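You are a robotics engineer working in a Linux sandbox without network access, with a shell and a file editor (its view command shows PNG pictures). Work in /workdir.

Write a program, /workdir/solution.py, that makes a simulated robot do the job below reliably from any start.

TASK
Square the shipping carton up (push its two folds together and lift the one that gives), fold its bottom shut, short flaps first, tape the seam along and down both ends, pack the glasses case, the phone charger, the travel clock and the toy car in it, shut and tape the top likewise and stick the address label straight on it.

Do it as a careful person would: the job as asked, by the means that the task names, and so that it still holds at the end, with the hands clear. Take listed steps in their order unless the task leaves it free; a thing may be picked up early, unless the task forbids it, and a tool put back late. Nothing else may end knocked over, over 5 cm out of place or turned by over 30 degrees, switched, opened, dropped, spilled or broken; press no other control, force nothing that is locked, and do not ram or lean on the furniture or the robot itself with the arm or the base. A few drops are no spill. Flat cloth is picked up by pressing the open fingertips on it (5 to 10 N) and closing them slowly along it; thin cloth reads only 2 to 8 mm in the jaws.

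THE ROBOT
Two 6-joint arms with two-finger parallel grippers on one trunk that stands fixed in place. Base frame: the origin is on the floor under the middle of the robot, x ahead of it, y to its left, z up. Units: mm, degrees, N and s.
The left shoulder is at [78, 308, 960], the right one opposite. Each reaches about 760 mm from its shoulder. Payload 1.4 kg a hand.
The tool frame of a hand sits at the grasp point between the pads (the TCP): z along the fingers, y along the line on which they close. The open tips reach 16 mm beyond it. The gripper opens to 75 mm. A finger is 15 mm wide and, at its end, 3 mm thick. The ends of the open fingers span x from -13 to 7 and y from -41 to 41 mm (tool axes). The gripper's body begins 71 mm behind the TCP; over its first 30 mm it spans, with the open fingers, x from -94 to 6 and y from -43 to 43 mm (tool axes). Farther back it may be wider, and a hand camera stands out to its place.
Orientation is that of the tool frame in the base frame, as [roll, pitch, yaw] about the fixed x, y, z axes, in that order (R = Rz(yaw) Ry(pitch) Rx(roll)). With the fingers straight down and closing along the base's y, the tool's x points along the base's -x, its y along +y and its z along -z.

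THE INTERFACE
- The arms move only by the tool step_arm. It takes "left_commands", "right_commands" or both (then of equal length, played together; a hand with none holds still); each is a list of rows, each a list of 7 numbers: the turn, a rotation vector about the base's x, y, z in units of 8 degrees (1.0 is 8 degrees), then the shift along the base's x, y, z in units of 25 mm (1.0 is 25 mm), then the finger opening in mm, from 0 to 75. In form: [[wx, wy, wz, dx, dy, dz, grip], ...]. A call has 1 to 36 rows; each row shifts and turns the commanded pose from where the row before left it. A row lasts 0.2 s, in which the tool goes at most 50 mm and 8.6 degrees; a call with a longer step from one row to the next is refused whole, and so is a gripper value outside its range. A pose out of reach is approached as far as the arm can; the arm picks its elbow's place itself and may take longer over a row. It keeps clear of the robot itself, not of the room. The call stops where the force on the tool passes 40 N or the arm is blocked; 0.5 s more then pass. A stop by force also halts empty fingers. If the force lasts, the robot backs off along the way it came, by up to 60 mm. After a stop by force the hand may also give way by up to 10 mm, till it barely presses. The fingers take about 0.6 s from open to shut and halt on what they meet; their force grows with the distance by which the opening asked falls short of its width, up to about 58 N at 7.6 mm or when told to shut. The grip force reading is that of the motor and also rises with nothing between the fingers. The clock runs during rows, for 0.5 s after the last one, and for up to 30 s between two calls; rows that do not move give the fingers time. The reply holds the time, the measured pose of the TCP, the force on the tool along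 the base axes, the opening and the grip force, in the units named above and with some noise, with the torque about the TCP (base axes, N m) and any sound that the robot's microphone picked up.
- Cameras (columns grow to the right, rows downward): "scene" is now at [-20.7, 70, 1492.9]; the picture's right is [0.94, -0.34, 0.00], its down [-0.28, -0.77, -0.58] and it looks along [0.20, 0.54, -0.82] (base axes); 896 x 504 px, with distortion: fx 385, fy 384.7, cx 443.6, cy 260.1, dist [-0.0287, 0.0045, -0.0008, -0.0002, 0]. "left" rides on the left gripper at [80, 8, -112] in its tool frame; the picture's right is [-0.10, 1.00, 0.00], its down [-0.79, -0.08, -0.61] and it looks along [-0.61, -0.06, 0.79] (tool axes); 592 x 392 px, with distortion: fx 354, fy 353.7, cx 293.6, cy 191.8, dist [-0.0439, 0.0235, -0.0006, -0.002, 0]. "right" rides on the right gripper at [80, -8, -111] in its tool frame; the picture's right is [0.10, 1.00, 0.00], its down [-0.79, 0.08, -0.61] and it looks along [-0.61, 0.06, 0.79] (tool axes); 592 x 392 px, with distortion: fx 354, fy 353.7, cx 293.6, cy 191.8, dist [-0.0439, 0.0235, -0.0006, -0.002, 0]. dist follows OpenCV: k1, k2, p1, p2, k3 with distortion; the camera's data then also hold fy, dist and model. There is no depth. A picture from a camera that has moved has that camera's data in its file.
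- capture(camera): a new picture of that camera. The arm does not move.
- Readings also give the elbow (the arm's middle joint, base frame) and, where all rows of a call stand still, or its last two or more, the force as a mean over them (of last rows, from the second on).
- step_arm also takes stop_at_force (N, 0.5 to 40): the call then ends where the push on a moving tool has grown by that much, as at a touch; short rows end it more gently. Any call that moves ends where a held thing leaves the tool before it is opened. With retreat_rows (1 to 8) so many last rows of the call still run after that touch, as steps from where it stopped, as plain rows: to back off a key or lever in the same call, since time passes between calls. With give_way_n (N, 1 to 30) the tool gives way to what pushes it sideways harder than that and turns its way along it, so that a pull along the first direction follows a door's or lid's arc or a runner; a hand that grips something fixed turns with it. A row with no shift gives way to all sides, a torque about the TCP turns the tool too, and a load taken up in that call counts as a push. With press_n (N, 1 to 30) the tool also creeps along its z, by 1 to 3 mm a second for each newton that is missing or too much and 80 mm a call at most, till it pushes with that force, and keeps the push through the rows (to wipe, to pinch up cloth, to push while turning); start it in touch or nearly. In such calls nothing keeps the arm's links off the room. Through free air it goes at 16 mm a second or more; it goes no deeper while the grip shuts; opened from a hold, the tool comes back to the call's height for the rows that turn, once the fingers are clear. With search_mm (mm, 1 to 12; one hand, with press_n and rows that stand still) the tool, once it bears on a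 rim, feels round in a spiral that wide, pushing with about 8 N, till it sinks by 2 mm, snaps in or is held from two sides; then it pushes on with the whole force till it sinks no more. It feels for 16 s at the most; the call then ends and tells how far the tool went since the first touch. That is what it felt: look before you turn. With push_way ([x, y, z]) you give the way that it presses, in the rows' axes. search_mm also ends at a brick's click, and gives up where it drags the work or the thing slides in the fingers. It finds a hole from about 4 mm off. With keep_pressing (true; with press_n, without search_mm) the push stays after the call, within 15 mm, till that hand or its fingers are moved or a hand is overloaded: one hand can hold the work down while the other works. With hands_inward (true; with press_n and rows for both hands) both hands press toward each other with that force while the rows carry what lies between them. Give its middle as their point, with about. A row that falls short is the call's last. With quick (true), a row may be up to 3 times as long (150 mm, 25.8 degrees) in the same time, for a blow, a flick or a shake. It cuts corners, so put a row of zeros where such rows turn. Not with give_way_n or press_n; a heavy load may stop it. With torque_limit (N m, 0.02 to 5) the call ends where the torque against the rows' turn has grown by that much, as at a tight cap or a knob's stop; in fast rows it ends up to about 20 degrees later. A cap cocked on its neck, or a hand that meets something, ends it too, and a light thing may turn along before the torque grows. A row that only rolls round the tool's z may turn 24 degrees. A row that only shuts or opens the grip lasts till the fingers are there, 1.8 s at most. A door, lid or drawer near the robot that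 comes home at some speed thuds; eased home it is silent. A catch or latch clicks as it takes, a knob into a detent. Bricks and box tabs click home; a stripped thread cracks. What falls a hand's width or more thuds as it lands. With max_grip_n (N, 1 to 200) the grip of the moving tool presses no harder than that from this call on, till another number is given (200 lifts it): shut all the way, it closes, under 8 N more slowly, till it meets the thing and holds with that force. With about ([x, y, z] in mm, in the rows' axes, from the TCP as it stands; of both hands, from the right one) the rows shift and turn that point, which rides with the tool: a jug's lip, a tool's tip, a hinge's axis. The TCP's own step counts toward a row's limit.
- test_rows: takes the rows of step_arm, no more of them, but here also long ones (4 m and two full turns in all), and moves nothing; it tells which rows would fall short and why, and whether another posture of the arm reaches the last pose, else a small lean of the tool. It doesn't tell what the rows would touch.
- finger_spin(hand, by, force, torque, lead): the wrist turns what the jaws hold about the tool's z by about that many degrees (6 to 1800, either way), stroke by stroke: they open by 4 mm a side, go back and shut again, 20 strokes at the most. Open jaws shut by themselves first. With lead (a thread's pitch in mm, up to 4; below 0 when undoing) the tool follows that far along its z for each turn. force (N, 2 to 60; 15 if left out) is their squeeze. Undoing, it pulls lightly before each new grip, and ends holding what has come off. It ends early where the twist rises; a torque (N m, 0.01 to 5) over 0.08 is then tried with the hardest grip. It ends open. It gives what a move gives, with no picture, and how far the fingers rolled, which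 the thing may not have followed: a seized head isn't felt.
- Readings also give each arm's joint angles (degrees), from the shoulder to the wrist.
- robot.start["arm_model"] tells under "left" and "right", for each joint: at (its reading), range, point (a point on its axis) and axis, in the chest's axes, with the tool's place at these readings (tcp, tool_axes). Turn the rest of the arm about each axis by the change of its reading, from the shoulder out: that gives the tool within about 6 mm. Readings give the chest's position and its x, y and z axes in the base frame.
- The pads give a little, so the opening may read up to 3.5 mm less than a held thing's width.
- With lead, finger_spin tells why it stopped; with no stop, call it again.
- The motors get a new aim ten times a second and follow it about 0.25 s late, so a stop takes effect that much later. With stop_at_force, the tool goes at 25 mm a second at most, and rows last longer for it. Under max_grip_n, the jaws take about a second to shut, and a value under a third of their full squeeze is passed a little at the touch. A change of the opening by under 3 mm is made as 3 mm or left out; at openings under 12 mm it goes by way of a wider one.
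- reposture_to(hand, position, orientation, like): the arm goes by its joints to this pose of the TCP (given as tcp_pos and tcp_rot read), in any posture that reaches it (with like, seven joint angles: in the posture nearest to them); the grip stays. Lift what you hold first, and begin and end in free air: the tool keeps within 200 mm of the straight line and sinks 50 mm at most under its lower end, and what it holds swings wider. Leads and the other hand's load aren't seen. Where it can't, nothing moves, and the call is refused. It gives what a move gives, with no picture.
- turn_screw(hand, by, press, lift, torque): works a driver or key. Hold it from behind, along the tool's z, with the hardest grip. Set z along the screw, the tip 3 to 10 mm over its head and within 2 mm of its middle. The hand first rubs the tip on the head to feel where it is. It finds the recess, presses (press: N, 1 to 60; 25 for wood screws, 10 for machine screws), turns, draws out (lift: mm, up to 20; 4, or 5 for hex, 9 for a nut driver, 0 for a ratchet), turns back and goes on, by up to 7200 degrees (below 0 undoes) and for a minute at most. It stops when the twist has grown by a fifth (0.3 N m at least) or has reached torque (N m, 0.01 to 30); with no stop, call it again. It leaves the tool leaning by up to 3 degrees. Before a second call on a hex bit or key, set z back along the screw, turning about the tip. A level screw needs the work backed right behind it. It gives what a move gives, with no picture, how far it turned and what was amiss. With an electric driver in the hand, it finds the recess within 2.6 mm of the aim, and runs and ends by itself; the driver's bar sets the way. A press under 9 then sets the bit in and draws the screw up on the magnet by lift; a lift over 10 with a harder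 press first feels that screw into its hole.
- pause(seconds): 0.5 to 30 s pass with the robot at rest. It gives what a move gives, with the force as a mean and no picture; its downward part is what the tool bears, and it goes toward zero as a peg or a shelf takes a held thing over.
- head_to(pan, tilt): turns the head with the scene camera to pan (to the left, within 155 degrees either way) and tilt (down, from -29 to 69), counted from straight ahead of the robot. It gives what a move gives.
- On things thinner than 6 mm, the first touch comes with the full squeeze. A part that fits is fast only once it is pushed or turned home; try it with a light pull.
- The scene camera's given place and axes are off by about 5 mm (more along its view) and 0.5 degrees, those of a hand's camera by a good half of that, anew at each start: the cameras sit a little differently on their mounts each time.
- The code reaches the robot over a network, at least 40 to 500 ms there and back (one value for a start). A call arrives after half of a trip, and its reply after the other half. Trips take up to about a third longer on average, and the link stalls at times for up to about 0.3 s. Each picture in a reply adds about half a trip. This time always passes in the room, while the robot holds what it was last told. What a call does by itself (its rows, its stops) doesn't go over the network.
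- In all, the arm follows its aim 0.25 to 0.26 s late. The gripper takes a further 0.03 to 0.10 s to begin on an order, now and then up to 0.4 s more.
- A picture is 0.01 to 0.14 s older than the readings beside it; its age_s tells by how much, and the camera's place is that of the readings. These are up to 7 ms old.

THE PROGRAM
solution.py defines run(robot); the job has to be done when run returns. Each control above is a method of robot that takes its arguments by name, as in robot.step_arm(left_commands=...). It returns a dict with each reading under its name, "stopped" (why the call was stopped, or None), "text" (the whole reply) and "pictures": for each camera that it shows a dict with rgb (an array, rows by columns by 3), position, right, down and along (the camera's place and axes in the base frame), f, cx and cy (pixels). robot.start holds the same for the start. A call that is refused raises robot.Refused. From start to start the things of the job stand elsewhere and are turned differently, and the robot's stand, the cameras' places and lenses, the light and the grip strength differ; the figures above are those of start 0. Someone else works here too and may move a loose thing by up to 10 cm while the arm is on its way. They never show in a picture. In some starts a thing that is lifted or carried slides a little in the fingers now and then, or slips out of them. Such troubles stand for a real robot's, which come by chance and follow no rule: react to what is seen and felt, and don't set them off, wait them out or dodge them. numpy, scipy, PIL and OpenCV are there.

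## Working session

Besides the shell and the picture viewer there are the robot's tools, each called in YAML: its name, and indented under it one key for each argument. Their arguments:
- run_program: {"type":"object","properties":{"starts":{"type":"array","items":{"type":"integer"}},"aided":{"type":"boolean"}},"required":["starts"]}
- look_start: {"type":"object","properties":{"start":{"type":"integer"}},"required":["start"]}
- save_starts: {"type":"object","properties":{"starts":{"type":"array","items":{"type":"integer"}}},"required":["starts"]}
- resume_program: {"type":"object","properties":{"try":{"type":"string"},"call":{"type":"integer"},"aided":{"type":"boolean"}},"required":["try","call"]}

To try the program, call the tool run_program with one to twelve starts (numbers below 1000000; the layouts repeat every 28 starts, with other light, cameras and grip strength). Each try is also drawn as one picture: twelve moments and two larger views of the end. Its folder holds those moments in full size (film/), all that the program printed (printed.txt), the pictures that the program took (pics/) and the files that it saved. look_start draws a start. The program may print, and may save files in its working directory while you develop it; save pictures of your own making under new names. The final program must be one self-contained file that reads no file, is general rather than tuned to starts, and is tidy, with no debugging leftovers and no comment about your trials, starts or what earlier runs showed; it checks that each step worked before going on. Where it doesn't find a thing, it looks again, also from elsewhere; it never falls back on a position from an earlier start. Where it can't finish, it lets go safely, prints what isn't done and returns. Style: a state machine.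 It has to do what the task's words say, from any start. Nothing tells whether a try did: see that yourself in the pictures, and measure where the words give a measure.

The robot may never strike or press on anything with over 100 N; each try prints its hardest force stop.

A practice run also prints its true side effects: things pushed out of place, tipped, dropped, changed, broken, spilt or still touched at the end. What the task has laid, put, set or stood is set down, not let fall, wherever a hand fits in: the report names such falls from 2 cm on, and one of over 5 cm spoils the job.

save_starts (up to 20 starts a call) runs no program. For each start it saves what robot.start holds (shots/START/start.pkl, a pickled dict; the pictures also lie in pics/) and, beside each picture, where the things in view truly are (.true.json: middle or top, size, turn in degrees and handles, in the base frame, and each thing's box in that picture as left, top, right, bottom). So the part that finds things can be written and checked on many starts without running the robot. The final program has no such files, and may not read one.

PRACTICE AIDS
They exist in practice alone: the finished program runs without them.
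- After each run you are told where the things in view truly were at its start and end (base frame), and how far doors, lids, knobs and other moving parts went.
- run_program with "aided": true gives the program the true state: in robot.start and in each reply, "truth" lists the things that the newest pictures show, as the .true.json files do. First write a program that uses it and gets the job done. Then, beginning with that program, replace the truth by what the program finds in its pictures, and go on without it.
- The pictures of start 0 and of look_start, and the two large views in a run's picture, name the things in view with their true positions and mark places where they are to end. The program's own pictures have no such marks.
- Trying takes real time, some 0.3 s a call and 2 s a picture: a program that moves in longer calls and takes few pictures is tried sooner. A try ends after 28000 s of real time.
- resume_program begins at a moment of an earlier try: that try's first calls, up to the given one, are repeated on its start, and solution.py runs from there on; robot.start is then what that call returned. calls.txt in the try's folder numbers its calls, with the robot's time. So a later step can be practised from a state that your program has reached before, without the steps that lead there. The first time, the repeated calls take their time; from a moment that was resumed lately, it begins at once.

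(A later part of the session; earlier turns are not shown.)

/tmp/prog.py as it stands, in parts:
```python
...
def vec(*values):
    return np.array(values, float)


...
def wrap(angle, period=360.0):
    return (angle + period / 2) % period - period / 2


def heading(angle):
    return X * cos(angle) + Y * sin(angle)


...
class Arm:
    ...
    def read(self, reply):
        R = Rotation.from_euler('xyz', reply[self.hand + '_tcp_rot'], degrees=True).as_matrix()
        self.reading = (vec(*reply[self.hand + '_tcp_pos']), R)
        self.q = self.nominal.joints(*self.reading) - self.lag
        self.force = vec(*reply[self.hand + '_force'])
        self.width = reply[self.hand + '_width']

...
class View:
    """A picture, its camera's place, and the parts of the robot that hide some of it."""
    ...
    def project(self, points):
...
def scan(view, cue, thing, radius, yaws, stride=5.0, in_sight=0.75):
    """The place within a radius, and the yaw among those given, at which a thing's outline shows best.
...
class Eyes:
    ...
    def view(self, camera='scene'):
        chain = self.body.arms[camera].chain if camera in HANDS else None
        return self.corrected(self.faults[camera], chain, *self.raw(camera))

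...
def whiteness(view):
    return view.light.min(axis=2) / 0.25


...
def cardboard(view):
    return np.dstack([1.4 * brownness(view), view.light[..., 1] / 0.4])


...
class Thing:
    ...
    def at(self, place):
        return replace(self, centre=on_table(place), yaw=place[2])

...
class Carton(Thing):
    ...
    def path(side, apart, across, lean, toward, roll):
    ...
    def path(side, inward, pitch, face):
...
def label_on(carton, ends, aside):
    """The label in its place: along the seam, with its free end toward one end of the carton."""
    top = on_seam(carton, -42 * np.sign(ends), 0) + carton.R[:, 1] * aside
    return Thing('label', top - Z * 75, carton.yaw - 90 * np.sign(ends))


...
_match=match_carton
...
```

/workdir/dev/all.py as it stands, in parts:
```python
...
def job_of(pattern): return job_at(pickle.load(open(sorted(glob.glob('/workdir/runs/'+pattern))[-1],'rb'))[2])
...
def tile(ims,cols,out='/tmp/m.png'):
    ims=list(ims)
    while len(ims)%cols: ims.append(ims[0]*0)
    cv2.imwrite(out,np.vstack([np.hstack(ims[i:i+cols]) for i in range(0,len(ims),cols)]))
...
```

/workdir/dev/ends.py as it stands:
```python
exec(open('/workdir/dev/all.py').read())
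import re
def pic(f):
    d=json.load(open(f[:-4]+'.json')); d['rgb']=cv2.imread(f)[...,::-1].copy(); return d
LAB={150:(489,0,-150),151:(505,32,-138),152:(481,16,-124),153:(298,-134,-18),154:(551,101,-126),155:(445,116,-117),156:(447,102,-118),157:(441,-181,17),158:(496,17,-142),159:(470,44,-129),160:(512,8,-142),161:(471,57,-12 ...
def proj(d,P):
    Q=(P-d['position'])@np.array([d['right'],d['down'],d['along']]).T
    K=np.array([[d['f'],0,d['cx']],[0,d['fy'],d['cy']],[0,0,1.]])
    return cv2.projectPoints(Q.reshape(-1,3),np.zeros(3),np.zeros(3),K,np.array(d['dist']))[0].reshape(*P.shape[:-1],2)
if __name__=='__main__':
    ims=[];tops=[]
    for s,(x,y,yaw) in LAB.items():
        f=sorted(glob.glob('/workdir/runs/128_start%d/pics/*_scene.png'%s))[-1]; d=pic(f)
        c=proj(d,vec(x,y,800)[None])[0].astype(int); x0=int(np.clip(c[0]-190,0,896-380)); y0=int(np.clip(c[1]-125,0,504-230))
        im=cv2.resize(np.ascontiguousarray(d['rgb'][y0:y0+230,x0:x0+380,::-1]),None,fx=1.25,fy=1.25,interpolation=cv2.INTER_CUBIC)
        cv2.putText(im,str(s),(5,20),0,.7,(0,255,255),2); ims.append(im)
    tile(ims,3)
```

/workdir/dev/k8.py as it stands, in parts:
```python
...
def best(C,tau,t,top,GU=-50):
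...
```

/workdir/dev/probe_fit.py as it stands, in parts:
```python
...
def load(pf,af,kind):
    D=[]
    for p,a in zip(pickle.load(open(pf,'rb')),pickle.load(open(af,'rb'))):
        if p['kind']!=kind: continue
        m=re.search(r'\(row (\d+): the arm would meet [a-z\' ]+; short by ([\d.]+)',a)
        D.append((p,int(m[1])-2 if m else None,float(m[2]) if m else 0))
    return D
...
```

View /tmp/m.png

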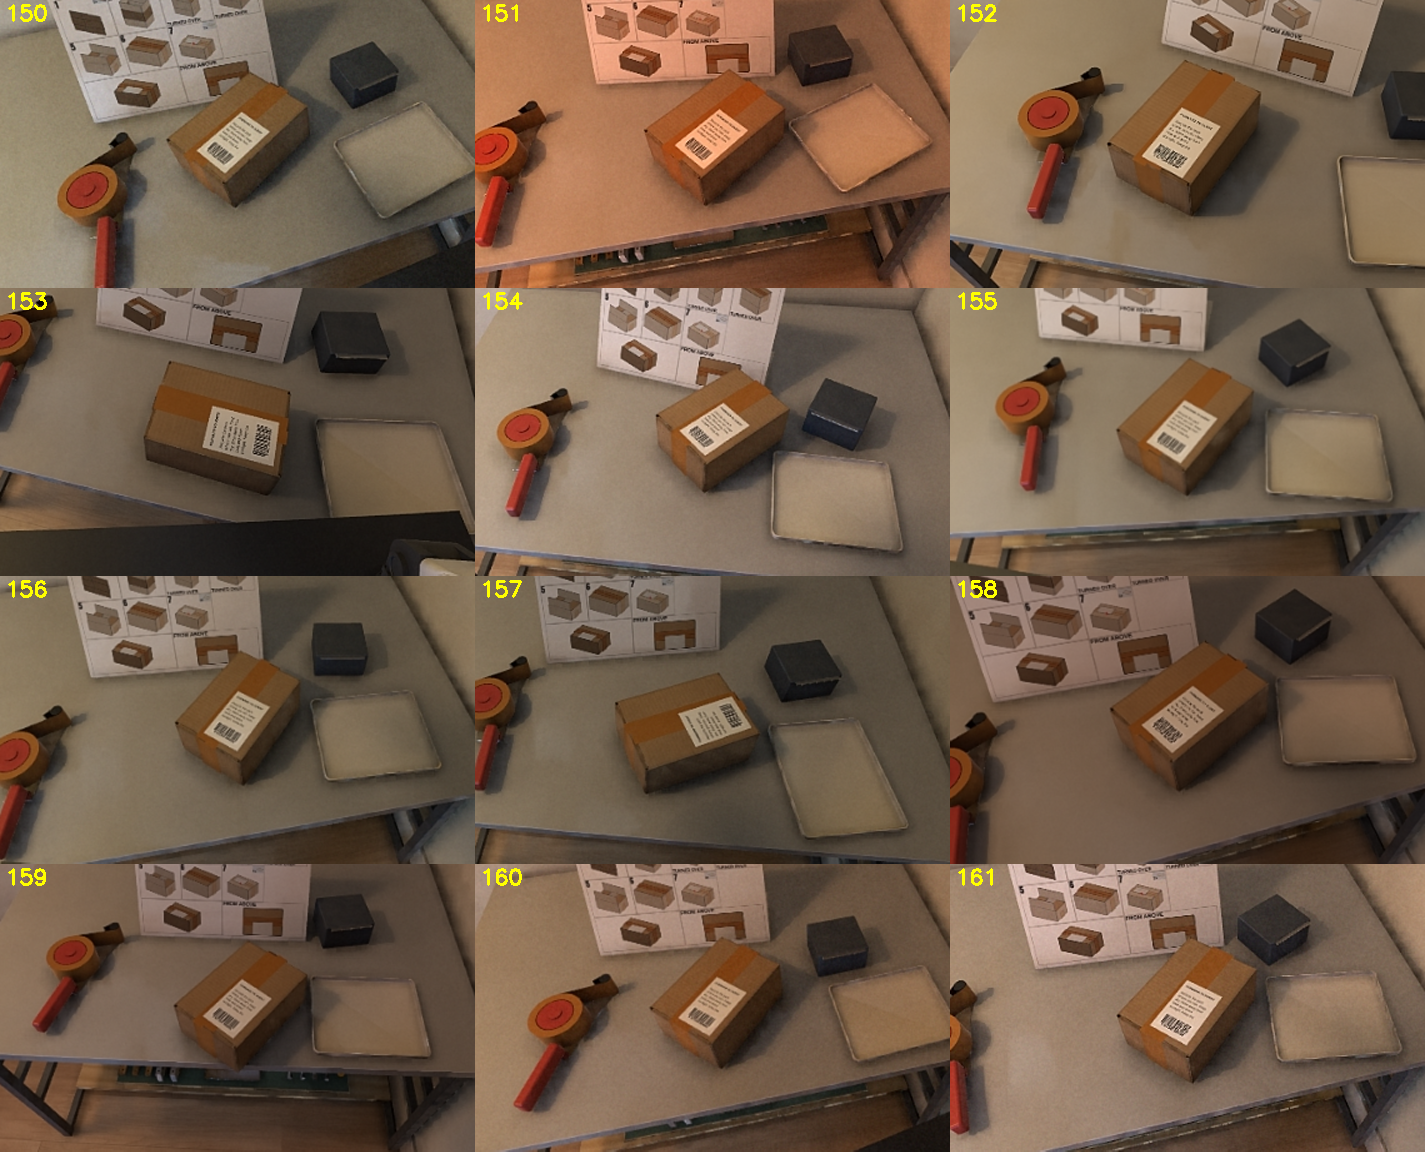

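```bash
cd /workdir; cat > dev/ends2.py <<'E'
__name__='x'; exec(open('/workdir/dev/ends.py').read().replace("__name__=='__main__'","0"))
E
cat > /tmp/b1.py <<'E'
exec(open('/workdir/dev/ends.py').read().replace("__name__=='__main__'","0"))
tops=[]
for s,(x,y,yaw) in LAB.items():
    f=sorted(glob.glob('/workdir/runs/128_start%d/pics/*_scene.png'%s))[-1]; d=pic(f); view=View(d,np.zeros((0,4)))
    c0=job_of('127_start138/s*_end.pkl').things['carton']; best=[]
    for sg in (1,-1):
        g=c0.at(vec(*(vec(x,y,0)+heading(yaw+90)*45*sg)[:2],wrap(yaw+90+45,180)-45)); best.append(_match(view,g,36,12))
    c,share=max(best,key=lambda b:b[1])
    sc,lab=scan(view,whiteness(view),label_on(c,0,0),80,c.yaw+np.arange(75,106,1),3)
    off=(lab.centre-c.centre)@c.R
    print(s,'fit %.2f'%share,'true label yaw - seen carton yaw %.1f'%wrap(yaw-c.yaw,90),'in picture %.0f'%wrap(lab.yaw-c.yaw,90),'offset',off[:2].round())
E
python3 /tmp/b1.py
```

```text
150 fit 0.86 true label yaw - seen carton yaw -0.0 in picture 2 offset [-38. -30.]
151 fit 0.93 true label yaw - seen carton yaw 1.5 in picture -2 offset [-36. -28.]
152 fit 0.91 true label yaw - seen carton yaw 1.8 in picture -1 offset [-47. -23.]
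153 fit 1.00 true label yaw - seen carton yaw 0.6 in picture -2 offset [ 41. -27.]
154 fit 0.92 true label yaw - seen carton yaw 1.0 in picture -2 offset [-44. -22.]
155 fit 0.96 true label yaw - seen carton yaw 0.9 in picture -2 offset [-45. -24.]
156 fit 0.96 true label yaw - seen carton yaw -0.3 in picture -3 offset [-40. -21.]
157 fit 0.95 true label yaw - seen carton yaw 1.0 in picture 5 offset [ 49. -26.]
158 fit 0.80 true label yaw - seen carton yaw -0.0 in picture -1 offset [-41. -29.]
159 fit 0.97 true label yaw - seen carton yaw -0.0 in picture -3 offset [-41. -21.]
160 fit 0.94 true label yaw - seen carton yaw 0.0 in picture -4 offset [-42. -24.]
161 fit 0.96 true label yaw - seen carton yaw 1.7 in picture -2 offset [-40. -21.]
```

```bash
cd /workdir && cat > /tmp/b2.py <<'E'
exec(open('/workdir/dev/ends.py').read().replace("__name__=='__main__'","0"))
def crop(d,w=150,h=135,k=1.5):
    rgb=d['rgb'].astype(float); view=View(d,np.zeros((0,4)))
    g=np.stack(np.meshgrid(np.arange(300,660,15),np.arange(-240,300,15),[820]),-1).reshape(-1,3).astype(float)
    m=cv2.blur(np.float32(cardboard(view)).reshape(504,896,-1).mean(-1),(70,70)); P=np.clip(view.project(g),(w//2,h//2),(895-w//2,503-h//2)).astype(int)
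    x,y=P[m[P[:,1],P[:,0]].argmax()]; im=rgb[y-h//2:y-h//2+h,x-w//2:x-w//2+w]; im=np.clip(im*125/im.mean(),0,255).astype(np.uint8)
    return cv2.resize(np.ascontiguousarray(im[...,::-1]),None,fx=k,fy=k,interpolation=cv2.INTER_CUBIC)
rows=[]
for s in LAB:
    F=sorted(glob.glob('/workdir/runs/128_start%d/pics/*.png'%s)); N=[int(os.path.basename(f)[:3]) for f in F]; C=[f.split('_')[-1][:-4] for f in F]
    J=[json.load(open(f[:-4]+'.json')) for f in F]
    st=[i for i in range(len(F)) if C[i]=='left' and N[i]>110 and J[i]['position'][1]<260 and J[i]['along'][0]>-2]
    print(s,[(N[i],*np.round(J[i]['position']).astype(int).tolist(),round(J[i]['along'][2],1)) for i in st][:9]) if s in(150,152) else 0
    print(s,[(N[i],*np.round(J[i]['position']).astype(int).tolist(),round(J[i]['along'][2],1),round(J[i]['right'][2],1)) for i in range(len(F)) if C[i]=='left' and N[i]>110]) if s==150 else 0
E
python3 /tmp/b2.py
```

```text
150 [(244, 328, 162, 1267, -0.7), (320, 384, 144, 1219, -0.7), (587, 294, 64, 1192, -0.7), (648, 388, 126, 1146, -0.7), (671, 385, 218, 986, -0.6)]
150 [(224, 437, 279, 1040, -0.9, -0.0), (234, 301, 288, 798, -0.2, 0.1), (244, 328, 162, 1267, -0.7, 0.7), (301, 438, 279, 1041, -0.9, -0.0), (311, 301, 276, 799, -0.1, 0.1), (320, 384, 144, 1219, -0.7, 0.7), (566, 436, 279, 1042, -0.9, -0.1), (577, 298, 280, 799, -0.1, 0.1), (587, 294, 64, 1192, -0.7, 0.7), (630, 436, 279, 1041, -0.9, -0.0), (639, 301, 280, 798, -0.1, 0.1), (648, 388, 126, 1146, -0.7, 0.7), (671, 385, 218, 986, -0.6, -0.6), (677, 436, 279, 1042, -0.9, -0.0)]
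152 [(225, 508, 260, 1038, -0.9), (242, 343, 148, 1258, -0.7), (273, 531, 250, 1039, -1.0), (286, 402, 227, 798, -0.1), (293, 332, 133, 1212, -0.7), (345, 509, 258, 1038, -0.9), (370, 506, 252, 1044, -1.0), (379, 365, 232, 799, -0.1), (386, 394, 96, 1214, -0.6)]
```

```bash
cd /workdir && python3 - <<'E'
src=open('/tmp/b2.py').read().split('rows=[]')[0]
src+='''
rows=[]
for s in LAB:
    F=sorted(glob.glob('/workdir/runs/128_start%d/pics/*.png'%s)); N=[int(os.path.basename(f)[:3]) for f in F]; C=[f.split('_')[-1][:-4] for f in F]
    J=[json.load(open(f[:-4]+'.json')) for f in F]
    st=[i for i in range(len(F)) if C[i]=='left' and N[i]>110 and J[i]['position'][2]>1100 and J[i]['right'][2]>.5]
    ck=[next(k for k in range(i+1,len(F)) if C[k]=='scene' and N[k]==N[k-1]+1) for i in st]
    top=st[-2]; r=max(k for k in range(top) if C[k]=='right'); pk=r+2
    print(s,[N[k] for k in ck],N[pk],[C[k+1] for k in ck])
    ims=[crop(pic(F[k]),170,150,1.45) for k in ck[:2]+[pk]+ck[-2:]]; cv2.putText(ims[0],str(s),(3,18),0,.6,(0,255,255),2); rows+=ims
tile(rows[:30],5,'/tmp/m1.png'); tile(rows[30:],5,'/tmp/m2.png')
'''
open('/workdir/dev/ends2.py','w').write(src)
E
python3 dev/ends2.py
```

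```text
150 [269, 343, 603, 668] 497 ['scene', 'scene', 'scene', 'left']
151 [281, 352, 652, 723] 538 ['scene', 'left', 'scene', 'left']
152 [311, 311, 407, 669, 724] 557 ['scene', 'scene', 'scene', 'scene', 'left']
153 [273, 339, 628, 684] 505 ['scene', 'scene', 'scene', 'left']
154 [316, 387, 679, 778] 548 ['scene', 'scene', 'scene', 'left']
155 [281, 349, 771, 771, 848] 602 ['scene', 'scene', 'scene', 'scene', 'left']
156 [288, 364, 652, 714] 523 ['scene', 'scene', 'scene', 'left']
157 [252, 323, 595, 664] 485 ['scene', 'scene', 'scene', 'left']
158 [268, 331, 598, 653] 487 ['scene', 'scene', 'scene', 'left']
159 [287, 359, 692, 757] 564 ['scene', 'scene', 'scene', 'left']
160 [280, 411, 411, 714, 784] 587 ['scene', 'left', 'left', 'scene', 'left']
161 [283, 354, 647, 710] 523 ['scene', 'scene', 'scene', 'left']
```

View /tmp/m1.png

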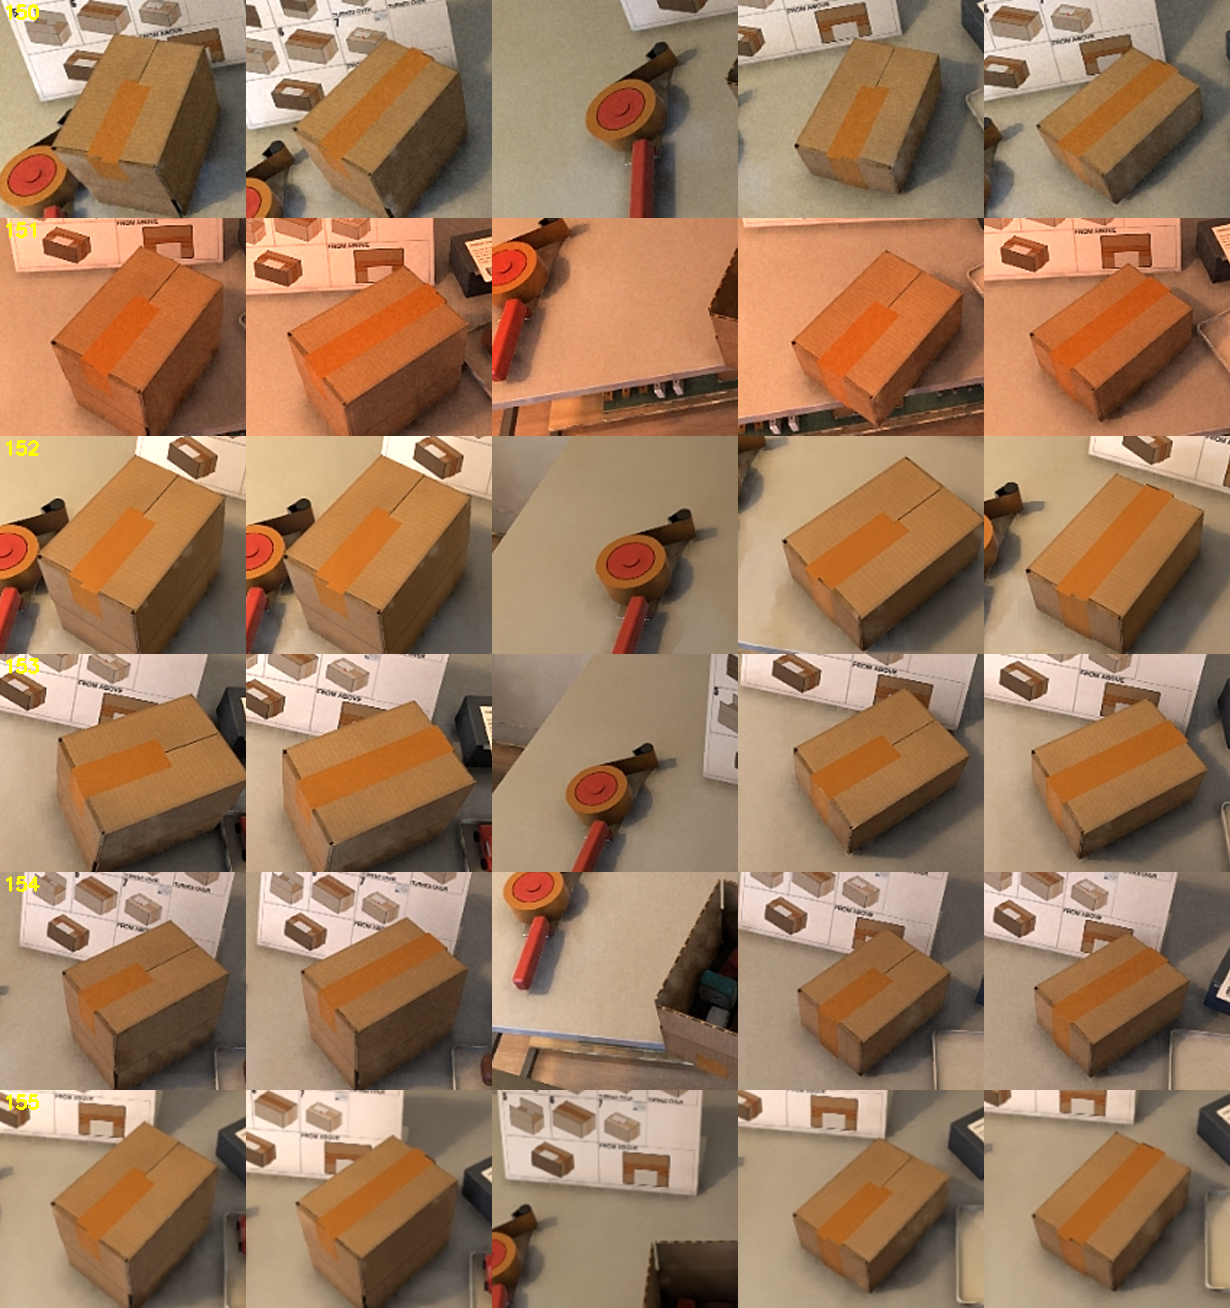

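View /tmp/m2.png

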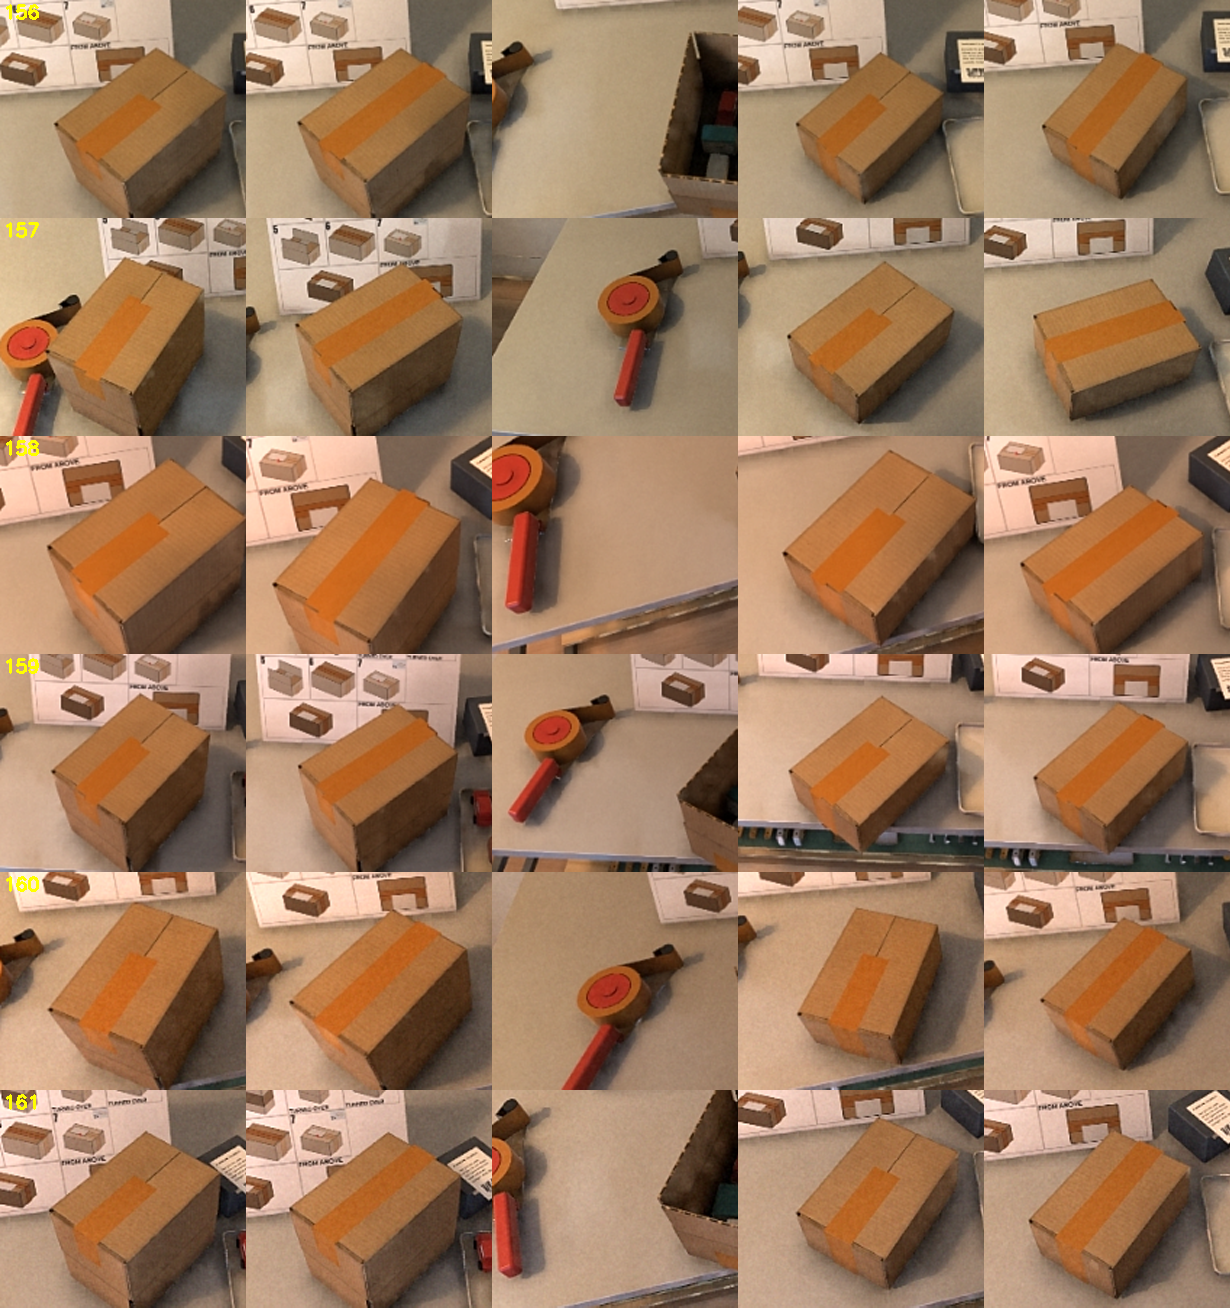

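```bash
cd /workdir && cat > /tmp/b3.py <<'E'
exec(open('/workdir/dev/ends.py').read().replace("__name__=='__main__'","0"))
PK=dict(zip(range(150,162),(497,538,557,505,548,602,523,485,487,564,587,523)))
ims=[]
for s,n in [*PK.items(),(152,407)]:
    d=pic('/workdir/runs/128_start%d/pics/%03d_scene.png'%(s,n)); view=View(d,np.zeros((0,4))); rgb=d['rgb'].astype(np.float32)
    g=np.stack(np.meshgrid(np.arange(340,600,10),np.arange(-220,260,10),[830]),-1).reshape(-1,3).astype(float)
    m=cv2.blur(rgb.mean(-1),(70,70)); P=view.project(g).astype(int); x,y=P[m[P[:,1],P[:,0]].argmin()]
    if n==407: x,y=view.project(vec(480,0,860)).astype(int)
    im=(255*(rgb[y-85:y+85,x-100:x+100]/255)**(0.5 if n!=407 else 1)).astype(np.uint8)
    im=cv2.resize(np.ascontiguousarray(im[...,::-1]),None,fx=1.4,fy=1.4,interpolation=cv2.INTER_CUBIC); cv2.putText(im,'%d/%d'%(s,n),(3,18),0,.6,(255,0,0),2); ims.append(im)
tile(ims,5)
E
python3 /tmp/b3.py; cmp solution.py runs/128_start150/solution.py && echo "solution.py is the file that was run"
```

```text
solution.py is the file that was run
```

View /tmp/m.png

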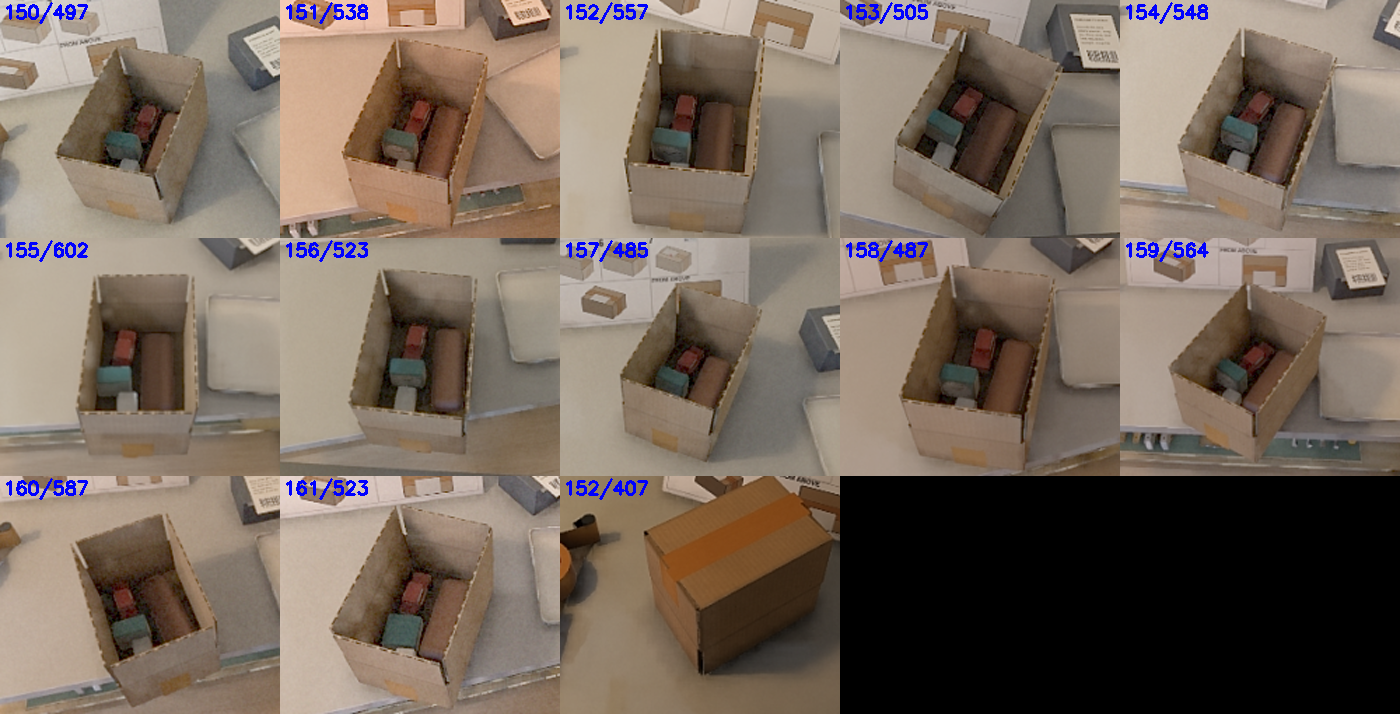

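```bash
cd /workdir && cmp solution.py solution_128.py
```

```text
(no output)
```

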